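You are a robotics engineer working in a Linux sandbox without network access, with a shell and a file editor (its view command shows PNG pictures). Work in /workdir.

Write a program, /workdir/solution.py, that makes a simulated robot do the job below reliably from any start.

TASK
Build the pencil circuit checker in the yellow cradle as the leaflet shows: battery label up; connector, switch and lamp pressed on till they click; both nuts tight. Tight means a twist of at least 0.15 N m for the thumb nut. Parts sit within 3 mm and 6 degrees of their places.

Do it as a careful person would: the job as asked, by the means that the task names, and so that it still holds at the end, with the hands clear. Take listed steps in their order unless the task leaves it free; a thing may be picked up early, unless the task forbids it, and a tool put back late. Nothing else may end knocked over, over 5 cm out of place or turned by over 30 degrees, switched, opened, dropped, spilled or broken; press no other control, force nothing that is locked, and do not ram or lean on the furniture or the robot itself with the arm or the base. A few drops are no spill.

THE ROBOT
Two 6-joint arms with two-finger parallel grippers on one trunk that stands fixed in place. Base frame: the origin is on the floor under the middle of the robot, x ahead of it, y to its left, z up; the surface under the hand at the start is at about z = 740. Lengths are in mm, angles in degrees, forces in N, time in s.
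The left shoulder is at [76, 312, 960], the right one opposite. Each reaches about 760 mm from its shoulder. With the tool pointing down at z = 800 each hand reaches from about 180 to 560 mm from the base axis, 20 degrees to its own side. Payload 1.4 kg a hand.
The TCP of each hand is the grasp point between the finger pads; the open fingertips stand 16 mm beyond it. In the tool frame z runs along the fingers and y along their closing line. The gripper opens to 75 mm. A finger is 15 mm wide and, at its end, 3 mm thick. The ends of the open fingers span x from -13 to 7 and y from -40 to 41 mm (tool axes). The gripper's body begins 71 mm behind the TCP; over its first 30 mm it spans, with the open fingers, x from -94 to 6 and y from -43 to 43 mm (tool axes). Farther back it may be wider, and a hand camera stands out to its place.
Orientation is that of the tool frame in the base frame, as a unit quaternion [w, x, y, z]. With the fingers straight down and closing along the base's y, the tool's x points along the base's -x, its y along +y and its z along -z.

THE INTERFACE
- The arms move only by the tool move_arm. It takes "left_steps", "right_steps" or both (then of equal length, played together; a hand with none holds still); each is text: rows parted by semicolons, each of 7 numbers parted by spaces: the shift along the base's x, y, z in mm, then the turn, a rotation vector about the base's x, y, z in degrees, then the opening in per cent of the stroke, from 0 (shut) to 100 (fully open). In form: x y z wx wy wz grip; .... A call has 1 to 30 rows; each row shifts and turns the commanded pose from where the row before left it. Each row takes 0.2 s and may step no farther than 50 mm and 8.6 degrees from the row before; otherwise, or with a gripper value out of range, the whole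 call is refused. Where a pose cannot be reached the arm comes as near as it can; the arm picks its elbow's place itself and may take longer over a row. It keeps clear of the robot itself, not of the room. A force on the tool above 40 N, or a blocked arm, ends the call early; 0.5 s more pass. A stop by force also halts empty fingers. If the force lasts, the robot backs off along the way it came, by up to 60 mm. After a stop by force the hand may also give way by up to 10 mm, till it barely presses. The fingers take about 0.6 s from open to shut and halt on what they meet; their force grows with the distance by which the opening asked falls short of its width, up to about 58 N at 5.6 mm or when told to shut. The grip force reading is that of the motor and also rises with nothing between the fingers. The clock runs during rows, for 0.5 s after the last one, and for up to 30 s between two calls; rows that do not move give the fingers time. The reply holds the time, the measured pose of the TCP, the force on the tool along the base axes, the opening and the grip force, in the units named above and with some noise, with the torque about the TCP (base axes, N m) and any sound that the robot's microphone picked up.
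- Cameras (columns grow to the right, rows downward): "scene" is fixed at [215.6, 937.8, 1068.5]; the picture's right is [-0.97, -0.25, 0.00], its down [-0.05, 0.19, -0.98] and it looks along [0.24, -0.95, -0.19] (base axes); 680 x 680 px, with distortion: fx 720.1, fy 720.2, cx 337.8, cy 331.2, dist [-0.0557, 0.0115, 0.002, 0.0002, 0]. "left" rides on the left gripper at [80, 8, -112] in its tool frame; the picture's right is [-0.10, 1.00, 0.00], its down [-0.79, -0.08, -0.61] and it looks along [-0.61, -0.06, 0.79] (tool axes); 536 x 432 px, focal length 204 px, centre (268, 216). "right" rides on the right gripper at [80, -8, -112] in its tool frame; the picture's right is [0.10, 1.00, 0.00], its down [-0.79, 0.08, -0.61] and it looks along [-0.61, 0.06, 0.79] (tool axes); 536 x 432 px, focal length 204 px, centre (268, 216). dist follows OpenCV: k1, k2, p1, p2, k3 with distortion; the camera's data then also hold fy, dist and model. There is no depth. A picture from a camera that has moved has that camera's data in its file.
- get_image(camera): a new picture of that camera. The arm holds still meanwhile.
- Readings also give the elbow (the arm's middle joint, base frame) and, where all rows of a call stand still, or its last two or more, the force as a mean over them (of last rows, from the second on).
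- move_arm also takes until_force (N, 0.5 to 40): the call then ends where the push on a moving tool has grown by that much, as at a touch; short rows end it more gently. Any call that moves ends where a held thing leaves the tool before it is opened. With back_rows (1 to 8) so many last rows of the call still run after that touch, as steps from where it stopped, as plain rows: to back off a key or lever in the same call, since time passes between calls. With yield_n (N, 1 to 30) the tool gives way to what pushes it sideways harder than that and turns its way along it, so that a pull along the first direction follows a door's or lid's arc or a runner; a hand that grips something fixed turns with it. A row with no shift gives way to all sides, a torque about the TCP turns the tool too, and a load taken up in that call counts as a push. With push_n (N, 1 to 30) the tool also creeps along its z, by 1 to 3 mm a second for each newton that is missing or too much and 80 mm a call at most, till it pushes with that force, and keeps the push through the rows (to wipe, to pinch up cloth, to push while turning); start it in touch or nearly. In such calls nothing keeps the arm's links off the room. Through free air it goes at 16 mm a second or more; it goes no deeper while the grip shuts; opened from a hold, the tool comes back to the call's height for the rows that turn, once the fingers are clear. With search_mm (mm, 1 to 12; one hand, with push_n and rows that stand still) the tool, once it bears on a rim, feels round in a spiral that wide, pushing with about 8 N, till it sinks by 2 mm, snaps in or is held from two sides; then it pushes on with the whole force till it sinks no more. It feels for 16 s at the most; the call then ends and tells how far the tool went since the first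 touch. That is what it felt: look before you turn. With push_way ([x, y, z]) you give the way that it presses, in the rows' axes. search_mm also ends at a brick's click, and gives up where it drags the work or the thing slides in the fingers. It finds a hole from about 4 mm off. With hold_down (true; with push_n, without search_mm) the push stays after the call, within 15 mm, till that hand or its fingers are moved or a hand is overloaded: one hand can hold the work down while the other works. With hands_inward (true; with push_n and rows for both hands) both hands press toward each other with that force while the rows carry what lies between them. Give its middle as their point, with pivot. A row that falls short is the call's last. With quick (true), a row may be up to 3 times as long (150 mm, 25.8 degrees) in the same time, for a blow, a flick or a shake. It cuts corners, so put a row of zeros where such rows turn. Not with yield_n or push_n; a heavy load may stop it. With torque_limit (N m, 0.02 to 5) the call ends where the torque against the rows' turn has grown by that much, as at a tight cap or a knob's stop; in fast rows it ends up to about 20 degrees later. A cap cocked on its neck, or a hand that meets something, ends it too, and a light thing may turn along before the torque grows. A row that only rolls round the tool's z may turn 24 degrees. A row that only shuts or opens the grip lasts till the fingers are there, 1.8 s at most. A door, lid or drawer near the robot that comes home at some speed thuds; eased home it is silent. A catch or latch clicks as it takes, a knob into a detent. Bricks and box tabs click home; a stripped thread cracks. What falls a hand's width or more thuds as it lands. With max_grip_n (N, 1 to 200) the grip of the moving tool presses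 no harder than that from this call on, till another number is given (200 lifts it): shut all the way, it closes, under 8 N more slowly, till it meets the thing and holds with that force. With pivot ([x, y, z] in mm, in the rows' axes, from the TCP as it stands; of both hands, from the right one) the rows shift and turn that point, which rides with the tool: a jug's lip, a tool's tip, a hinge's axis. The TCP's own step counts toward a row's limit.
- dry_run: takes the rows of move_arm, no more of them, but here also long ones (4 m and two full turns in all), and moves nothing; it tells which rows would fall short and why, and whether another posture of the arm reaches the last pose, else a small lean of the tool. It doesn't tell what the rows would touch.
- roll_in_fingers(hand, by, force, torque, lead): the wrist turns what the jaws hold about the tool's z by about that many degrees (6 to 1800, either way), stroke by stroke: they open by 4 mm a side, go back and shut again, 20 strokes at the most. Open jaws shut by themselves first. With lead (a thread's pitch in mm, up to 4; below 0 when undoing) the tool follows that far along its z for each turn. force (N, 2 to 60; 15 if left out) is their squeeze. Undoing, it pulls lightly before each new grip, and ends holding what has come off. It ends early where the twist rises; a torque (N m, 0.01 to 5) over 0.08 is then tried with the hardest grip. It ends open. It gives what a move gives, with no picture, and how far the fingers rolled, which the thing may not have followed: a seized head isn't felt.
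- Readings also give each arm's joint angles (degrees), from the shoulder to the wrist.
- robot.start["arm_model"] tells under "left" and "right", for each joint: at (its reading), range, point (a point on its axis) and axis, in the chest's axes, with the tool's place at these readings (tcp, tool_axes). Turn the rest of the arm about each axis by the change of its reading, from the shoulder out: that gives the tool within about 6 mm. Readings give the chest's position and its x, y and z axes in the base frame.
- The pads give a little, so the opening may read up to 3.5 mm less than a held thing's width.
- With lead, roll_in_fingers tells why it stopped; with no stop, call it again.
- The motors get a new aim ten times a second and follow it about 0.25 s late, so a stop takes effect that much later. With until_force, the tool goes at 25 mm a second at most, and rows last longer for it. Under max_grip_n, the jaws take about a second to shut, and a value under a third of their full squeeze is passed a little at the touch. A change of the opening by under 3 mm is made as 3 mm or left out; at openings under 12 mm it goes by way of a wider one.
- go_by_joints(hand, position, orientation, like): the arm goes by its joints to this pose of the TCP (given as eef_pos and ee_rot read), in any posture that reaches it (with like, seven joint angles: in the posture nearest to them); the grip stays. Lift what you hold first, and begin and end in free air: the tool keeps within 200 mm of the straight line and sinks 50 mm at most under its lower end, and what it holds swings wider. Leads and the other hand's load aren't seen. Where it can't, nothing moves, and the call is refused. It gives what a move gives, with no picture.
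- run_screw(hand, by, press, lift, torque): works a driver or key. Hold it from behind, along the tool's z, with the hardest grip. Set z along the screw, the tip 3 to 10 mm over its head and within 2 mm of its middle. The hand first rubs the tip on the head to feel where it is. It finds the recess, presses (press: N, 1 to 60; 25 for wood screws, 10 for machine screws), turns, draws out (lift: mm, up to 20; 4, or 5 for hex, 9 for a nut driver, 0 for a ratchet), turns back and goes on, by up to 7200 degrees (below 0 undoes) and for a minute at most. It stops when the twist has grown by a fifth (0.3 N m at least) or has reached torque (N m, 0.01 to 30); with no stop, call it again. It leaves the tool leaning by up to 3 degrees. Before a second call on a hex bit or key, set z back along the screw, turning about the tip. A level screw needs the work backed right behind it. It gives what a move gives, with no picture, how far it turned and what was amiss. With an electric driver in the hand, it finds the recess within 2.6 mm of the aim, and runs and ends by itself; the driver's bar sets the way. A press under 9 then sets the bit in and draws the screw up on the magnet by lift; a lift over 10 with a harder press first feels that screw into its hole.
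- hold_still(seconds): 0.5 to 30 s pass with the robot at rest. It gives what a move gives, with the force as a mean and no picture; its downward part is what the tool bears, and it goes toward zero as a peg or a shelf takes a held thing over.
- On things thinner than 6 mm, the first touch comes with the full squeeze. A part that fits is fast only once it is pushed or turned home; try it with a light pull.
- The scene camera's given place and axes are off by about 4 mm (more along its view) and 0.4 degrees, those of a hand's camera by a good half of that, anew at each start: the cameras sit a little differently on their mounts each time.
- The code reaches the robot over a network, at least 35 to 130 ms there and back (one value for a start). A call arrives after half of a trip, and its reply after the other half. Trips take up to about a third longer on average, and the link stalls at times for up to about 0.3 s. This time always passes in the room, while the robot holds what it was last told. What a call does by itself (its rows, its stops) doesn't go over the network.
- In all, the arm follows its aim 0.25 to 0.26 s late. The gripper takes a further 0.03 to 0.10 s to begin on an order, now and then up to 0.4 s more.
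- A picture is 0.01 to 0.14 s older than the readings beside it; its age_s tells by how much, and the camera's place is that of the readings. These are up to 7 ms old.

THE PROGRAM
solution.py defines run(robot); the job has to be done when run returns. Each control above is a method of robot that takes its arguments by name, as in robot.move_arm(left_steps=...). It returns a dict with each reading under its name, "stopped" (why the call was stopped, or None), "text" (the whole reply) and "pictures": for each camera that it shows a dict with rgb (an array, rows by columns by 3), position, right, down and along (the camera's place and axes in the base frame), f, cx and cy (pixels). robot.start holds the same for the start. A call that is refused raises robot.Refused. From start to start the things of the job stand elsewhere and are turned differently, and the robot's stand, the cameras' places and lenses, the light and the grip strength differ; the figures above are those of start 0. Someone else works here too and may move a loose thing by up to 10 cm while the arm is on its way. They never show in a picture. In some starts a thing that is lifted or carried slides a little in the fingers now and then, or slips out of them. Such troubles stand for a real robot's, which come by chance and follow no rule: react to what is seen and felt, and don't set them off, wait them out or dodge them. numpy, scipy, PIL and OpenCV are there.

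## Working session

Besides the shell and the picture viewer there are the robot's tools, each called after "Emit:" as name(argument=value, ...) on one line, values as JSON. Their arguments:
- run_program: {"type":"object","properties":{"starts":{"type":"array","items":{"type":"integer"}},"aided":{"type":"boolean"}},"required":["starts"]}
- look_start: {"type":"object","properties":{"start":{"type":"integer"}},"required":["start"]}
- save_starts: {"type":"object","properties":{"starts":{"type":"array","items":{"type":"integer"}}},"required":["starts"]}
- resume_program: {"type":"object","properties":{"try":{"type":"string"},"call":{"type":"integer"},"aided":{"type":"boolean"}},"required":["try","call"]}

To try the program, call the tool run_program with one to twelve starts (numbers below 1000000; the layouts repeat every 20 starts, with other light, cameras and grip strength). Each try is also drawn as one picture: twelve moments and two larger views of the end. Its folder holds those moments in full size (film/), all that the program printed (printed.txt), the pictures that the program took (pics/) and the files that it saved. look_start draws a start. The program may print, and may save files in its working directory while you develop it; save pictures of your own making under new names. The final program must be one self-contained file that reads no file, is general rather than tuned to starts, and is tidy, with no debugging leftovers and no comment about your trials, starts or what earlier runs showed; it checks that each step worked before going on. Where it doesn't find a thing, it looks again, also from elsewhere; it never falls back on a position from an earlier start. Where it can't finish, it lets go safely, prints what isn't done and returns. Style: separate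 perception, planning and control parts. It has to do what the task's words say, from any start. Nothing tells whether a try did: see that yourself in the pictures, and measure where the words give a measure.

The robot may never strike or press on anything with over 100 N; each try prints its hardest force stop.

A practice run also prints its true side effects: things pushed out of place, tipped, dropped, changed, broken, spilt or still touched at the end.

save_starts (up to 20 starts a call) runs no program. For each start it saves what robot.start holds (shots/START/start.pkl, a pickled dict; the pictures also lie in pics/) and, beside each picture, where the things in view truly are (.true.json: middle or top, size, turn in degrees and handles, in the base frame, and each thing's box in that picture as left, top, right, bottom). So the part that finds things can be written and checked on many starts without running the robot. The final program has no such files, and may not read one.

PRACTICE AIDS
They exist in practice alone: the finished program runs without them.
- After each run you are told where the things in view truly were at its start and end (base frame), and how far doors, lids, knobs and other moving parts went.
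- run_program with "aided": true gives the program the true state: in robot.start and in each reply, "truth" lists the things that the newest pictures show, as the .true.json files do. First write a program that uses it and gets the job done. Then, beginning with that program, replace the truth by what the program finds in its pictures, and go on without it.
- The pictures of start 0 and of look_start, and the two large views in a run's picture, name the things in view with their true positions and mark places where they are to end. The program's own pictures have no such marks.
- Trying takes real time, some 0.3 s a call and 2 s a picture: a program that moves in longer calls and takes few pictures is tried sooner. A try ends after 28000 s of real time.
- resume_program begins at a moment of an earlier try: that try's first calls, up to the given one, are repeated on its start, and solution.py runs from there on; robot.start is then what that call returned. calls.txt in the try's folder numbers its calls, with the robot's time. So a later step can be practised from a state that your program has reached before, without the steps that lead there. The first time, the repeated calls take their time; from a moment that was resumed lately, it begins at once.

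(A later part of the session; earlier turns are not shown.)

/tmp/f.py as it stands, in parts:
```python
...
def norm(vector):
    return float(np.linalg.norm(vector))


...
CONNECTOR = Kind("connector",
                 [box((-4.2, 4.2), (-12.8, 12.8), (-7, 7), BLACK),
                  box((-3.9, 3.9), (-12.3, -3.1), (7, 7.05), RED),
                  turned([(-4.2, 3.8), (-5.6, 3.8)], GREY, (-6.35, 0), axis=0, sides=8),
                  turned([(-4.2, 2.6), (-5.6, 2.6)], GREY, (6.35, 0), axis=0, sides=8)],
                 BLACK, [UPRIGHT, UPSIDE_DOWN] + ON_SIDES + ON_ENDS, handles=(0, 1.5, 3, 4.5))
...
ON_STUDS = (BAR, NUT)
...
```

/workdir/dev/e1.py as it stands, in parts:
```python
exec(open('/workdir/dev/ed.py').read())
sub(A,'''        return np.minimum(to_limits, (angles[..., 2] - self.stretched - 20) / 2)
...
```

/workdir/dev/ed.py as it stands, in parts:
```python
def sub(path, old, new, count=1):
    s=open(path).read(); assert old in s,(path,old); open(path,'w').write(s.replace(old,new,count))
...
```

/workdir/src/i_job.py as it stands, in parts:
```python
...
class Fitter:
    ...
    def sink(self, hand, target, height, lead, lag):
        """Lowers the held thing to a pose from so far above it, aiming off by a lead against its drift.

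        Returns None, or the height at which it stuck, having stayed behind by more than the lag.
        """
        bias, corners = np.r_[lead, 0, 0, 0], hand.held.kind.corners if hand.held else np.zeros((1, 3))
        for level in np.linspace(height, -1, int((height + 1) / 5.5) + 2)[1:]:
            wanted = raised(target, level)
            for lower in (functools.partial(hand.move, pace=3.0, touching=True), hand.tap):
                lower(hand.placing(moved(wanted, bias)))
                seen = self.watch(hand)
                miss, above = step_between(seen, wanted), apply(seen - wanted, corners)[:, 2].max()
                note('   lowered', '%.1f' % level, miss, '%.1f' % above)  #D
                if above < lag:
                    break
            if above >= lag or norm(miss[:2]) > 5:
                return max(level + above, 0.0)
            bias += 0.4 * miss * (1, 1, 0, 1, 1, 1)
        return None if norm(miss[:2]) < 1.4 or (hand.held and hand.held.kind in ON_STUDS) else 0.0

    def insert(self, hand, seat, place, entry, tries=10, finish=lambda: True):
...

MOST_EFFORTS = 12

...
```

```bash
cd /workdir && sed -n 560,632p runs/029_start326/trace.txt | cut -c1-220; tail -n +786 runs/029_start326/trace.txt | cut -c1-200; cat runs/029_start326/printed.txt | tail -20
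```

```text
  #302 look [32.  -0.4 44.7] off [-0.8  0.1  0.1 -0.   0.   0. ] 
   watch [33.55 -0.12 32.96] in hand [-0.   -0.01  0.05 -0.01 -2.97 -0.  ]
   seat [-2.1   0.21 13.7 ] -0.23
   line up [-0.66  0.2  -0.36  0.02  3.09  0.07]
  #303 t=633/1277 r 10 [ 0.4 -0.1  0.  -0.   3.1 -0.1] g18  F [-1.1, -0.8, 0.3] T [-0.02, 0.02, 0.0] w 25.0 59.7 
  #304 look [31.5 -1.9 43.4] off [-0.4 -1.3 -0.3 -0.1  0.  -0. ] 
   watch [32.44 -1.68 31.68] in hand [-0.   -0.04  0.09 -0.01 -1.25  0.  ]
   seat [-2.05  0.21 13.7 ] -0.18
   line up [0.48 1.75 1.   0.12 0.51 0.17]
  #305 t=636/1285 r 10 [0.3 1.4 0.7 0.1 0.4 0.1] g18  F [-1.2, -1.2, -0.3] T [0.01, 0.01, -0.03] w 25.0 59.0 
  #306 look [31.3 -0.4 43.8] off [-1.9 -0.5 -0.4  0.1 -0.   0. ] 
   watch [32.07 -0.14 32.06] in hand [-0.   -0.03  0.11 -0.   -1.15 -0.  ]
   seat [-2.03  0.22 13.7 ] -0.17
   line up [0.88 0.22 0.63 0.04 0.24 0.04]
  #307 t=639/1292 r 10 [ 0.6 -0.2  0.3  0.1  0.1 -0. ] g18  F [-2.7, -2.4, -0.4] T [-0.01, -0.02, 0.02] w 25.0 59.3 
  #308 look [32.2 -0.9 44.2] off [-0.  -0.8 -0.1  0.1 -0.2 -0.2] 
   watch [32.99 -0.61 32.48] in hand [-0.   -0.02  0.07 -0.   -0.82 -0.01]
   seat [-2.04  0.22 13.7 ] -0.10
   line up [-0.03  0.73  0.18 -0.28  0.47  0.12]
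  #309 t=640/1295 r 3 [-0.7  0.3 -4.7 -0.1  0.3  0.1] g18  F [0.8, 0.4, -0.9] T [-0.02, 0.04, -0.01] w 25.0 59.2 
  #310 look [31.3 -1.5 37.6] off [-0.1 -0.6 -0.1  0.  -0.1 -0. ] 
   watch [31.99 -1.23 25.86] in hand [ 0.    0.07  0.09 -0.   -0.73 -0.  ]
   lowered 13.6 [0.97 1.43 1.94 0.04 0.25 0.11] -1.9
  #311 t=642/1299 r 3 [-0.4 -0.1 -4.7  0.   0.3  0. ] g18  F [-0.6, -1.3, 1.1] T [-0.02, 0.0, 0.0] w 25.0 59.3 
  #312 look [31.9 -1.  35.2] off [ 0.1 -1.1 -0.1  0.   0.  -0.1] 
   watch [32.69 -0.68 23.49] in hand [ 0.    0.06  0.11 -0.   -0.62 -0.  ]
   lowered 8.8 [ 0.27  0.87 -0.55 -0.11  0.64  0.11] 0.6
  #313 t=643/1302 r 3 [-1.2 -0.6 -5.  -0.1  0.5  0. ] g18  F [1.3, 0.1, -0.2] T [0.03, 0.01, 0.02] w 25.0 59.5 
  #314 look [30.6 -1.1 29.3] off [-0.6 -1.  -0.2 -0.1  0.  -0. ] 
   watch [31.22 -0.69 17.9 ] in hand [ 0.    0.1   0.35 -0.   -1.48  0.  ]
   lowered 3.9 [ 1.74  0.9   0.38  0.1   0.34 -0.11] -0.3
  #315 t=644/1307 r 3 [-1.  -1.  -4.6  0.   0.6 -0.1] g18  F [-0.5, -0.2, 1.3] T [-0.02, 0.01, -0.01] w 25.0 59.4 
  #316 look [29.4 -0.9 25.9] off [-1.2  0.2  0.2 -0.  -0.1  0.1] 
   watch [29.98 -0.48 14.34] in hand [-0.    0.14  0.21  0.   -0.95 -0.  ]
   lowered -1.0 [ 2.98  0.72 -1.07 -0.05  0.36 -0.14] 1.1
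  CAUGHT at 0.0 spot [0. 0.] landed [-2.98 -0.72] lead [1.49 0.36]
  #317 t=645/1312 r 2 [ 0.7 -0.7  3.8 -0.  -0.2 -0. ] g18  F [-1.4, -1.3, -1.0] T [-0.02, -0.01, 0.0] w 25.0 58.8 
  #318 t=648/1319 r 10 [ 0.   0.  -0.5 -0.  -0.  -0. ] g18  F [-0.2, -0.2, -1.1] T [0.0, 0.0, 0.01] w 25.0 59.1 
  #319 look [30.  -2.9 28.9] off [-0.9 -0.1  0.1 -0.  -0.1  0.2] 
   watch [30.51 -2.43 17.5 ] in hand [ 0.    0.14  0.35 -0.   -1.25 -0.01]
   seat [-2.03  0.17 13.7 ] 0.43
   line up [ 3.95  3.21 -0.6  -0.09  0.62  0.37]
connector: the arm does not reach
  #320 t=654/1334 r 24 [-142.6  -70.9    9.9   -0.1   -1.3  -29.7] g18  F [-0.3, -0.3, 0.4] T [-0.01, 0.0, 0.02] w 25.0 59.4 
  #321 look [-108.7  -70.9   41.7] off [ 0.5 -1.6  0.3 -0.  -0.1 -0.1] 
   watch [-108.25  -70.82   30.08] in hand [-0.07 -0.13  0.05 -0.39 -0.69 -0.  ]
  #322 t=656/1339 r 10 [ -1.8   0.7 -11.4   0.1   0.2  -0.1] g18  F [-0.1, -0.6, 0.6] T [0.01, 0.01, -0.03] w 25.0 59.3 
  #323 look [-110.6  -69.8   28.9] off [-0.1  0.3  0.6  0.  -0.1 -0.1] 
   watch [-110.11  -69.74   17.35] in hand [-0.04 -0.08  0.08 -0.37 -0.63 -0.  ]
   seat [-0.27 -0.27  0.  ] -0.13
   line up [-0.18 -0.32  1.22  0.24  0.29  0.07]
  #324 t=658/1344 r 3 [-0.2 -0.4 -3.2  0.2  0.3  0. ] g18  F [0.6, 0.4, -0.3] T [-0.03, 0.0, -0.01] w 25.0 59.9 
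  #325 look [-111.3  -70.2   25.4] off [-0.8  0.5 -0.2 -0.1 -0.   0.2] 
   watch [-110.87  -70.11   13.84] in hand [-0.01 -0.01  0.13 -0.38 -0.65 -0.  ]
   lowered 7.3 [0.61 0.09 0.61 0.16 0.44 0.06] -0.6
  #326 t=659/1349 r 3 [ 0.3 -0.1 -4.1  0.2  0.4 -0. ] g18  F [-0.5, -1.1, 1.0] T [-0.05, -0.07, 0.02] w 25.0 58.8 
  #327 look [-111.1  -70.4   20.5] off [-0.3  0.3  0.1 -0.2 -0.2  0.2] 
   watch [-110.68  -70.3     9.06] in hand [ 0.    0.    0.17 -0.47 -0.82  0.  ]
   lowered 3.2 [0.43 0.29 1.25 0.38 0.22 0.17] -1.2
  #328 t=660/1353 r 3 [ 0.4  0.1 -4.   0.3  0.3  0. ] g18  F [-1.6, -0.8, 4.4] T [-0.03, -0.04, -0.02] w 25.0 59.1 
  #329 look [-110.8  -70.7   19.2] off [-0.1  0.3  0.8 -0.1 -0.2  0.1] 
   watch [-110.38  -70.34    7.83] in hand [ 0.11  0.19  0.21 -0.43 -0.74 -0.  ]
   lowered -1.0 [ 0.2   0.47 -1.65  0.32  0.02 -0.07] 1.7
  #330 t=662/1357 r 2 [0. 0. 0. 0. 0. 0.] g38  F [0.14, 0.33, 0.78] T [0.0, 0.02, 0.0] w 37.9 0.1 
  #331 t=663/1359 r 5 [-0.4 -1.3 29.   0.  -0.1 -0.3] g38  F [-0.1, 0.4, 0.0] T [0.0, 0.02, 0.0] w 37.9 0.1 
  #332 t=668/1364 r 18 [108.2  85.8  31.6   0.1  -2.4  50.4] g75  F [-1.8, -1.4, 0.3] T [-0.01, 0.0, -0.01] w 74.9 0.2 
  #333 look [-5.7 12.1 76.9] off [ 1.2 -0.8 -0.2 -0.1 -0.1 -0.1] 
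   weights bat -1.42/5362
  #334 t=672/1370 r 13 [-9.8  4.9 -2.2  0.1  2.6 45.7] g75  F [0.1, -0.1, -0.8] T [0.01, -0.01, 0.02] w 74.9 0.2 
  #335 look [-18.5  14.3  71.8] off [ 1.1 -0.7 -0.6 -0.1  0.  -0.2] 
   weights bat -1.43/6606
STEP battery
  #336 t=674/1374 r 7 [  8.3 -10.6  20.8   0.3  -1.  -15.4] g75  F [0.22, 0.21, -0.85] T [0.04, 0.03, 0.01] w 74.9 0.0 
  #429 look [ 39.6 -10.   67.3] off [-1.  -1.1 -0.1 -0.   0.  -0.1] 
  #430 t=878/1728 l 11 [ -6.4  -2.9  14.2   6.2   9.5 -30.4] g75  F [-2.48, 2.09, -0.02] T [-0.01, 0.01, 0.03] w 74.9 0.0 
  #431 look [ 36.  -11.9  80.6] off [ 0.9  1.8 -0.1  0.1 -0.1  0.2] 
   weights pen 1.19/15087 pen 1.02/3959 cla 1.08/9232 thu 1.02/2492 cla 0.97/11258 thu 0.00/0 lam 1.21/1639 swi 0.96/598
   found connector 1.19 [29.72 -0.27 13.  ] [0. 0. 1.] 0
STEP connector
Stopped: the connector could not be fitted.  Not done: connector, right pencil, left pencil, far clamp bar, near clamp bar, near thumb nut, far thumb nut, switch, lamp
  #432 t=887/1740 l 20 [-200.9  444.7  128.6    4.5    8.9   48.4] g75  F [-0.85, -0.84, -0.74] T [-0.01, 0.01, 0.03] w 74.9 0.0 
battery: stopped in row 16 (left hand): the held thing left the tool; the commanded pose is now the measured one
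connector: stopped in row 13 (left hand): the held thing left the tool; the commanded pose is now the measured one
connector: stopped in row 13 (left hand): the held thing left the tool; the commanded pose is now the measured one
connector: stopped in row 27 (left hand): the held thing left the tool; the commanded pose is now the measured one
connector: stopped in row 10 (right hand): the held thing left the tool; the commanded pose is now the measured one
connector: the arm does not reach
connector: the connector is not where it was
Stopped: the connector could not be fitted.  Not done: connector, right pencil, left pencil, far clamp bar, near clamp bar, near thumb nut, far thumb nut, switch, lamp
```

```bash
cd /workdir && sed -n 632,670p runs/029_start326/trace.txt | cut -c1-200; grep -n -i "snap\|click\|thud" runs/029_start326/trace.txt | cut -c1-200; cat dev/tru.py | head -20; python3 dev/tru.py 029 326 battery 305 335 | cut -c1-160 | head -30
```

```text
  #336 t=674/1374 r 7 [  8.3 -10.6  20.8   0.3  -1.  -15.4] g75  F [0.22, 0.21, -0.85] T [0.04, 0.03, 0.01] w 74.9 0.0 
  #337 look [-12.5   7.7  90.7] off [-1.2  1.8 -0.6  0.   0.1  0.2] 
  #338 t=677/1379 r 9 [  4.   -1.3   2.1  -0.6  -2.1 -31.4] g75  F [-0.65, -0.44, -0.34] T [0.01, -0.03, 0.03] w 74.9 0.0 
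  #339 look [-5.8  7.3 95.7] off [ 0.   0.7  0.3 -0.   0.   0.1] 
  #340 t=680/1383 r 9 [  1.3   1.3  -3.    0.1  -1.5 -29.6] g75  F [0.35, 0.02, 0.45] T [-0.03, -0.02, 0.04] w 74.9 0.1 
  #341 look [-1.7  9.  94.6] off [-0.1  0.5  0.2 -0.  -0.   0. ] 
   weights pen 1.14/11011 pen 1.06/10287 cla 1.04/10360 thu 0.00/0 cla 0.84/5112 thu 1.02/5238 lam 1.16/1151 swi 0.89/2
   found connector 0.43 [ -8.55 400.09  -4.95] [ 0.  0. -1.] 110
  #342 t=686/1394 r 15 [-74.9 -40.5  10.9   0.6   3.6  61. ] g75  F [0.9, 0.54, 0.04] T [-0.02, -0.01, -0.01] w 74.9 0.0 
  #343 look [-80.6 -33.7 102.9] off [ 1.1 -1.1 -0.7 -0.1  0.1 -0.2] 
  #344 t=688/1399 r 8 [  -3.  -125.4    1.8    0.5    0.8   -6.9] g75  F [1.63, 0.69, -0.01] T [0.0, 0.01, -0.08] w 74.9 0.1 
  #345 look [ -81.8 -159.2  107. ] off [-0.   0.1 -0.8  0.  -0.  -0. ] 
  #346 t=690/1403 r 7 [  -2.6 -115.8   -1.5   -0.1    0.7  -10.5] g75  F [1.41, 0.23, -0.29] T [0.0, 0.0, -0.02] w 74.9 0.1 
  #347 look [ -81.5 -277.   107.3] off [-0.   1.7 -1.   0.1  0.1 -0.1] 
  #348 t=694/1409 r 13 [155.2   2.7   0.3   0.2   0.4  -1. ] g75  F [-0.9, -0.3, 0.05] T [-0.02, -0.01, -0.01] w 74.9 0.0 
  #349 look [  74.6 -274.6  107.3] off [ 1.   2.3 -0.2  0.1  0.   0.2] 
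  #350 t=696/1413 r 7 [  0.6 114.2  -0.1  -0.6  -0.5   6.7] g75  F [-2.13, -0.86, -0.15] T [0.01, -0.01, 0.0] w 74.9 0.0 
  #351 look [  73.4 -158.6  106.1] off [ 0.4  1.8  0.1  0.1 -0.  -0. ] 
  #352 t=698/1416 r 7 [-11.8 114.2  -4.3   6.3  -7.7   6.1] g75  F [-0.12, -0.19, 0.11] T [0.01, 0.02, 0.04] w 74.9 0.0 
  #353 look [ 60.6 -46.8 101. ] off [ 0.3 -0.8 -0.2 -0.1 -0.  -0.1] 
   weights pen 0.83/8348 pen 0.74/6735 cla 0.98/17913 thu 1.13/5949 cla 0.85/3807 thu 0.99/4256 lam 0.85/6558 swi 1.19/4812
   found battery 1.45 [-139.7   -53.68    8.7 ] [0. 0. 1.] -30
   found battery 1.07 [-219.03 -241.78   13.6 ] [-1.  0.  0.] -163
  #354 t=716/1449 r 13 [-193.2    7.8  -33.6   -6.8    5.4    8.5] g75  F [0.4, 0.3, -0.1] T [-0.02, -0.01, 0.01] w 74.9 0.2 
  #355 look [-136.7  -35.3   68.2] off [ 0.8 -1.2 -0.   0.   0.1 -0.1] 
  #356 t=719/1453 r 12 [  7.   -5.1  -2.2  -0.4  -1.6 -29.8] g75  F [-1.2, 0.8, 0.3] T [-0.03, 0.02, 0.03] w 74.9 0.0 
  #357 look [-128.2  -38.2   67.1] off [-0.4  0.5  0.3  0.   0.1  0.2] 
  #358 t=722/1458 r 12 [  3.6  -9.2  -1.4   0.2  -1.8 -30.2] g75  F [0.1, -1.8, -0.2] T [0.05, -0.02, 0.02] w 74.9 0.0 
  #359 look [-122.6  -47.1   64.9] off [ 0.9 -1.2  0.1  0.  -0.  -0.1] 
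   weights pen 1.06/3268 pen 0.99/3347 cla 0.96/5122 thu 1.13/13879 cla 0.60/273 thu 1.13/7735 lam 1.04/1697 swi 0.96/518
   found connector 1.49 [-110.86  -69.64    7.  ] [0. 0. 1.] -30
   found battery 1.49 [-139.83  -53.74    8.7 ] [0. 0. 1.] -30
   found connector 0.88 [-219.52 -157.55    0.8 ] [0. 1. 0.] -1
   found battery 0.95 [-223.75  -83.99    0.9 ] [ 0. -1.  0.] 89
STEP battery
  plan battery True 26.4 ('right', 'open 39/26', array([-1.85,  0.  , 14.08]), 'pick z,x', array([ 0.11, -0.07, -0.99]), array([-0.86,  0.5 , -0.13]), 'put', array([-2.48, -0.03, 13.7 ]), array([0., 0
  #360 t=740/1493 r 11 [-20.5  -5.7  -6.9   1.1   1.  -23.6] g39  F [-0.1, -0.3, 0.8] T [-0.03, 0.0, 0.02] w 38.9 0.1 
  #361 look [-141.3  -52.7   58.8] off [-0.1  0.1  0.2 -0.1 -0.1  0.2] 
   recheck [ 0.07  0.09 -0.11] 0.56 1.13
import pickle,sys,json,numpy as np
# tru.py run start name from to : true place of a part (mat frame of the start) at each view where it changed
run,start,name=sys.argv[1:4]; a,b=(list(map(int,sys.argv[4:]))+[9999])[:2] if len(sys.argv)>4 else (0,9999)
L=pickle.load(open(f'/workdir/runs/{int(run):03d}_start{start}/log.pkl','rb')); last=[]
V=[e for e in L if e['kind']=='view' and e['truth']]
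things=lambda e: e['truth']['things'] if isinstance(e['truth'],dict) else e['truth']
board=next(np.r_[t['centre'][:2],752] for e in V for t in things(e) if 'work board' in t['name'])
for e in V:
    if a<=e['n']<=b:
        for t in things(e):
            p=np.array(t['centre'])-board
            if name in t['name'] and all(np.abs(p-q).max()>0.45 for q in last[-3:]):
                last.append(p); print(e['n'],p.round(1),t.get('size'),t.get('yaw',t.get('turn')))
306 [-1.  0. 15.] [26.0, 18.0, 49.0] -90.0
306 [32.  0. 32.] [26.0, 14.0, 10.0] -90.0
308 [33.  0. 33.] [26.0, 14.0, 10.0] -90.0
310 [32. -1. 26.] [26.0, 14.0, 10.0] -90.0
312 [-1.  0. 15.] [26.0, 18.0, 49.0] -90.0
312 [32. -1. 24.] [26.0, 14.0, 10.0] -90.0
314 [31. -1. 18.] [26.0, 14.0, 10.0] -90.0
316 [-2. -1. 14.] [26.0, 18.0, 49.0] -90.0
316 [30. -1. 14.] [26.0, 14.0, 10.0] -90.0
319 [-2. -3. 17.] [26.0, 18.0, 49.0] -90.0
319 [30. -3. 17.] [26.0, 14.0, 10.0] -90.0
321 [-136.  -55.   30.] [26.0, 18.0, 49.0] -120.0
321 [-108.  -71.   30.] [26.0, 14.0, 10.0] -120.0
323 [-138.  -54.   17.] [26.0, 18.0, 49.0] -120.0
323 [-110.  -70.   17.] [26.0, 14.0, 10.0] -120.0
325 [-139.  -54.   14.] [26.0, 18.0, 49.0] -120.0
325 [-111.  -70.   14.] [26.0, 14.0, 10.0] -120.0
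327 [-139.  -54.    9.] [26.0, 18.0, 49.0] -120.0
327 [-111.  -70.    9.] [26.0, 14.0, 10.0] -120.0
329 [-138.  -55.   11.] [26.0, 18.0, 49.0] -120.0
329 [-111.  -71.    8.] [26.0, 14.0, 10.0] -120.0
333 [-139.  -54.    9.] [26.0, 18.0, 49.0] -120.0
333 [-111.  -70.    8.] [26.0, 14.0, 10.0] -120.0
```

```bash
cd /workdir && python3 - <<'E'
exec(open('/workdir/dev/ed.py').read())
sub(J,"MOST_EFFORTS = 12","MOST_EFFORTS = 30")
sub(J,"""        bias, corners = np.r_[lead, 0, 0, 0], hand.held.kind.corners if hand.held else np.zeros((1, 3))
""","""        kind = hand.held.kind if hand.held else None
        bias, corners = np.r_[lead, 0, 0, 0], kind.corners if kind else np.zeros((1, 3))
""")
sub(J,"""        return None if norm(miss[:2]) < 1.4 or (hand.held and hand.held.kind in ON_STUDS) else 0.0
""","""        astray = abs(miss[1]) if kind is CONNECTOR else norm(miss[:2])      # a connector is yet to be pushed along x
        return None if astray < 1.4 or kind in ON_STUDS else 0.0
""")
E
cat src/g_plan.py | sed -n 1,120p
```

```text
# ======================================================================================
# Planning: which hand takes a part, how, and where to
# ======================================================================================

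Grip = collections.namedtuple("Grip", "tool width cost")    # tool: the tool's pose in the part's frame
Transfer = collections.namedtuple("Transfer", "hand grip opening source destination final")

GAPS = (13.0, 9.0, 5.0)     # by which the open fingers may be wider than a part
PAD_GIVE = 1.0
REGRIP_COST = 25.0
LIGHT_PUSH, FIRM_PUSH = 5.0, 27.5
SIGHTLINE = np.array([-0.3, 0, 0.954])      # from a hand's camera past its fingers, in the tool's frame
PENCIL_ROOM = [box((55, 122), (-34, 34), (0, 30), WOOD, spacing=3)]


class Step:
    """A part's place on its seat, which is the cradle or a part in it, and its way there.

    entry: how far above its place the part is free of the cradle.
    rest: where, from its place, it gets to without a push or a turn.
    push: the most newtons with which it is pushed from there.
    fast: whether the part has clicked home or been screwed tight.
    """

    def __init__(self, name, kind, seat, place, yaw, entry, rest=(0, 0, 0), push=0.0):
        self.name, self.part, self.seat, self.place = name, Thing(kind, pose()), seat, pose(place, (0, 0, yaw))
        self.entry, self.rest, self.push, self.fast = entry, np.array(rest, float), push, False

    @property
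    def goal(self):
        return self.seat.frame @ self.place

    def admits(self, frame):
        """Whether a part in that pose is in its place, or on its way there from where it comes to rest."""
        kind, goal = self.part.kind, self.goal
        miss = step_between(goal, kind.nearest_twin(frame, goal))
        off = miss[:3] - np.clip(miss[:3], 0, self.rest * (kind is not PENCIL))
        askew = miss[3:] * (kind is not PENCIL, 1, kind is not NUT)
        return norm(off[:2]) < 2.5 and abs(off[2]) < 2.5 and norm(askew) < 6

    def ways(self):
        """For each way round in which the part may go in, poses that it passes, last one first."""
        start = shifted(self.goal, self.rest)
        if self.part.kind is NUT:
            return [[start @ pose(turn=(0, 0, yaw))] for yaw in range(0, 90, 15)]
        return [[self.goal, start]]


def leaflet(cradle):
    """The steps in their order.  The connector's place is where it touches the battery's terminals."""
    near, far = STUDS_X
    battery = Step("battery", BATTERY, cradle, (-2.6, 0, 13.7), 0, 9)
    return [battery,
            Step("connector", CONNECTOR, battery.part, (32.2, 0, 0.4), 0, 16, (2.8, 0, 0), LIGHT_PUSH),
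            Step("right pencil", PENCIL, cradle, (29.6, -NOTCH_Y, 19), 0, 6.5, (2.4, 0, 0), LIGHT_PUSH),
            Step("left pencil", PENCIL, cradle, (29.6, NOTCH_Y, 19), 0, 6.5, (2.4, 0, 0), LIGHT_PUSH),
            Step("far clamp bar", BAR, cradle, (far, 0, 27), 90, 19.5),
            Step("near clamp bar", BAR, cradle, (near, 0, 27), 90, 19.5),
            Step("near thumb nut", NUT, cradle, (near, 0, 40.3), 0, 10.7, (0, 0, 7)),
            Step("far thumb nut", NUT, cradle, (far, 0, 40.3), 0, 10.7, (0, 0, 7)),
            Step("switch", SWITCH, cradle, (SOCKET_X, 15, 20.3), 90, 8, (0, 0, 7), FIRM_PUSH),
            Step("lamp", LAMP, cradle, (SOCKET_X, -15, 20.3), 90, 8, (0, 0, 7), FIRM_PUSH)]


def likeliest_shift(place, snags):
    """How far beside its place, as that is seen, to lower a thing that has caught at these spots."""
    shifts = np.array([(x, y, 0) for x in range(-10, 11) for y in range(-10, 11)]) / 5
    odds = np.exp(-np.linalg.norm(shifts, axis=1) ** 1.5)
    for snag in snags:
        odds *= 1 - 0.7 * np.exp(-np.sum((place + shifts - snag)[:, :2] ** 2, axis=1) / 0.7)
    return shifts[odds.argmax()]


@functools.cache
def grips_for(kind):
    grips = []
    for axis, sign, handle in itertools.product(kind.jaws, (1, -1), kind.handles):
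        if axis == 0 and handle:
            continue
        jaw, extent = np.eye(3)[axis], kind.corners[:, axis]
        middle = jaw * (extent.min() + extent.max()) / 2 + (handle, 0, 0)
        for angle, depth in itertools.product(np.arange(0, 360, 7.5), (3, 1.5, 0, -2)):
            along = rot(jaw * angle) @ np.roll(jaw, 1)
            turn = np.c_[np.cross(sign * jaw, along), sign * jaw, along]
            grips.append(Grip(pose(middle + (depth - FINGER_TIP) * along, turn), np.ptp(extent),
                              0.45 * (3 - depth) ** 2 + 0.1 * abs(handle)))
    return grips


def bounds_of(bodies):
    pieces = [(solid, frame) for solids, frame in bodies for solid in solids]
    corners = [apply(frame, solid.corners) for solid, frame in pieces]
    return pieces, np.array([points.min(0) for points in corners]), np.array([points.max(0) for points in corners])


class Obstacles:
    def __init__(self, bodies):
        self.pieces, self.lows, self.highs = bounds_of(bodies)

    def clearance(self, bodies, enough):
        """The least distance of the bodies from the obstacles, up to what is enough."""
        pieces, lows, highs = bounds_of(bodies)
        gaps = np.maximum(lows[:, None] - self.highs, self.lows - highs[:, None]).max(2)
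        for i, j in np.argwhere(gaps < enough):
            if gaps[i, j] < enough and enough > 0:
                (solid, frame), (other, other_frame) = pieces[i], self.pieces[j]
                between = inv(other_frame) @ frame
                gap = min(other.distance(apply(between, solid.points)).min(),
                          solid.distance(apply(inv(between), other.points)).min())
                enough = min(enough, max(gap, gaps[i, j]))
        return enough

    def gripper_clearance(self, tool, opening):
        """The room that the fingertips have; the rest of the gripper counts as 4 mm larger."""
        *fingers, palm = gripper_bodies(tool, opening)
        room = self.clearance([(solids[2:], frame) for solids, frame in fingers] + [palm, (CAMERA_BODY, tool)], 9) - 4
        return self.clearance([(solids[:2], frame) for solids, frame in fingers], room)

    def crowding(self, frames, grip, gap):
```

```bash
cd /workdir && ./final.sh && grep -n "note(\|truth\|open(" solution.py | head; cp -r src dev/src_run30
```

```text
2321 lines
undefined []
unused []
unused attr set()
```

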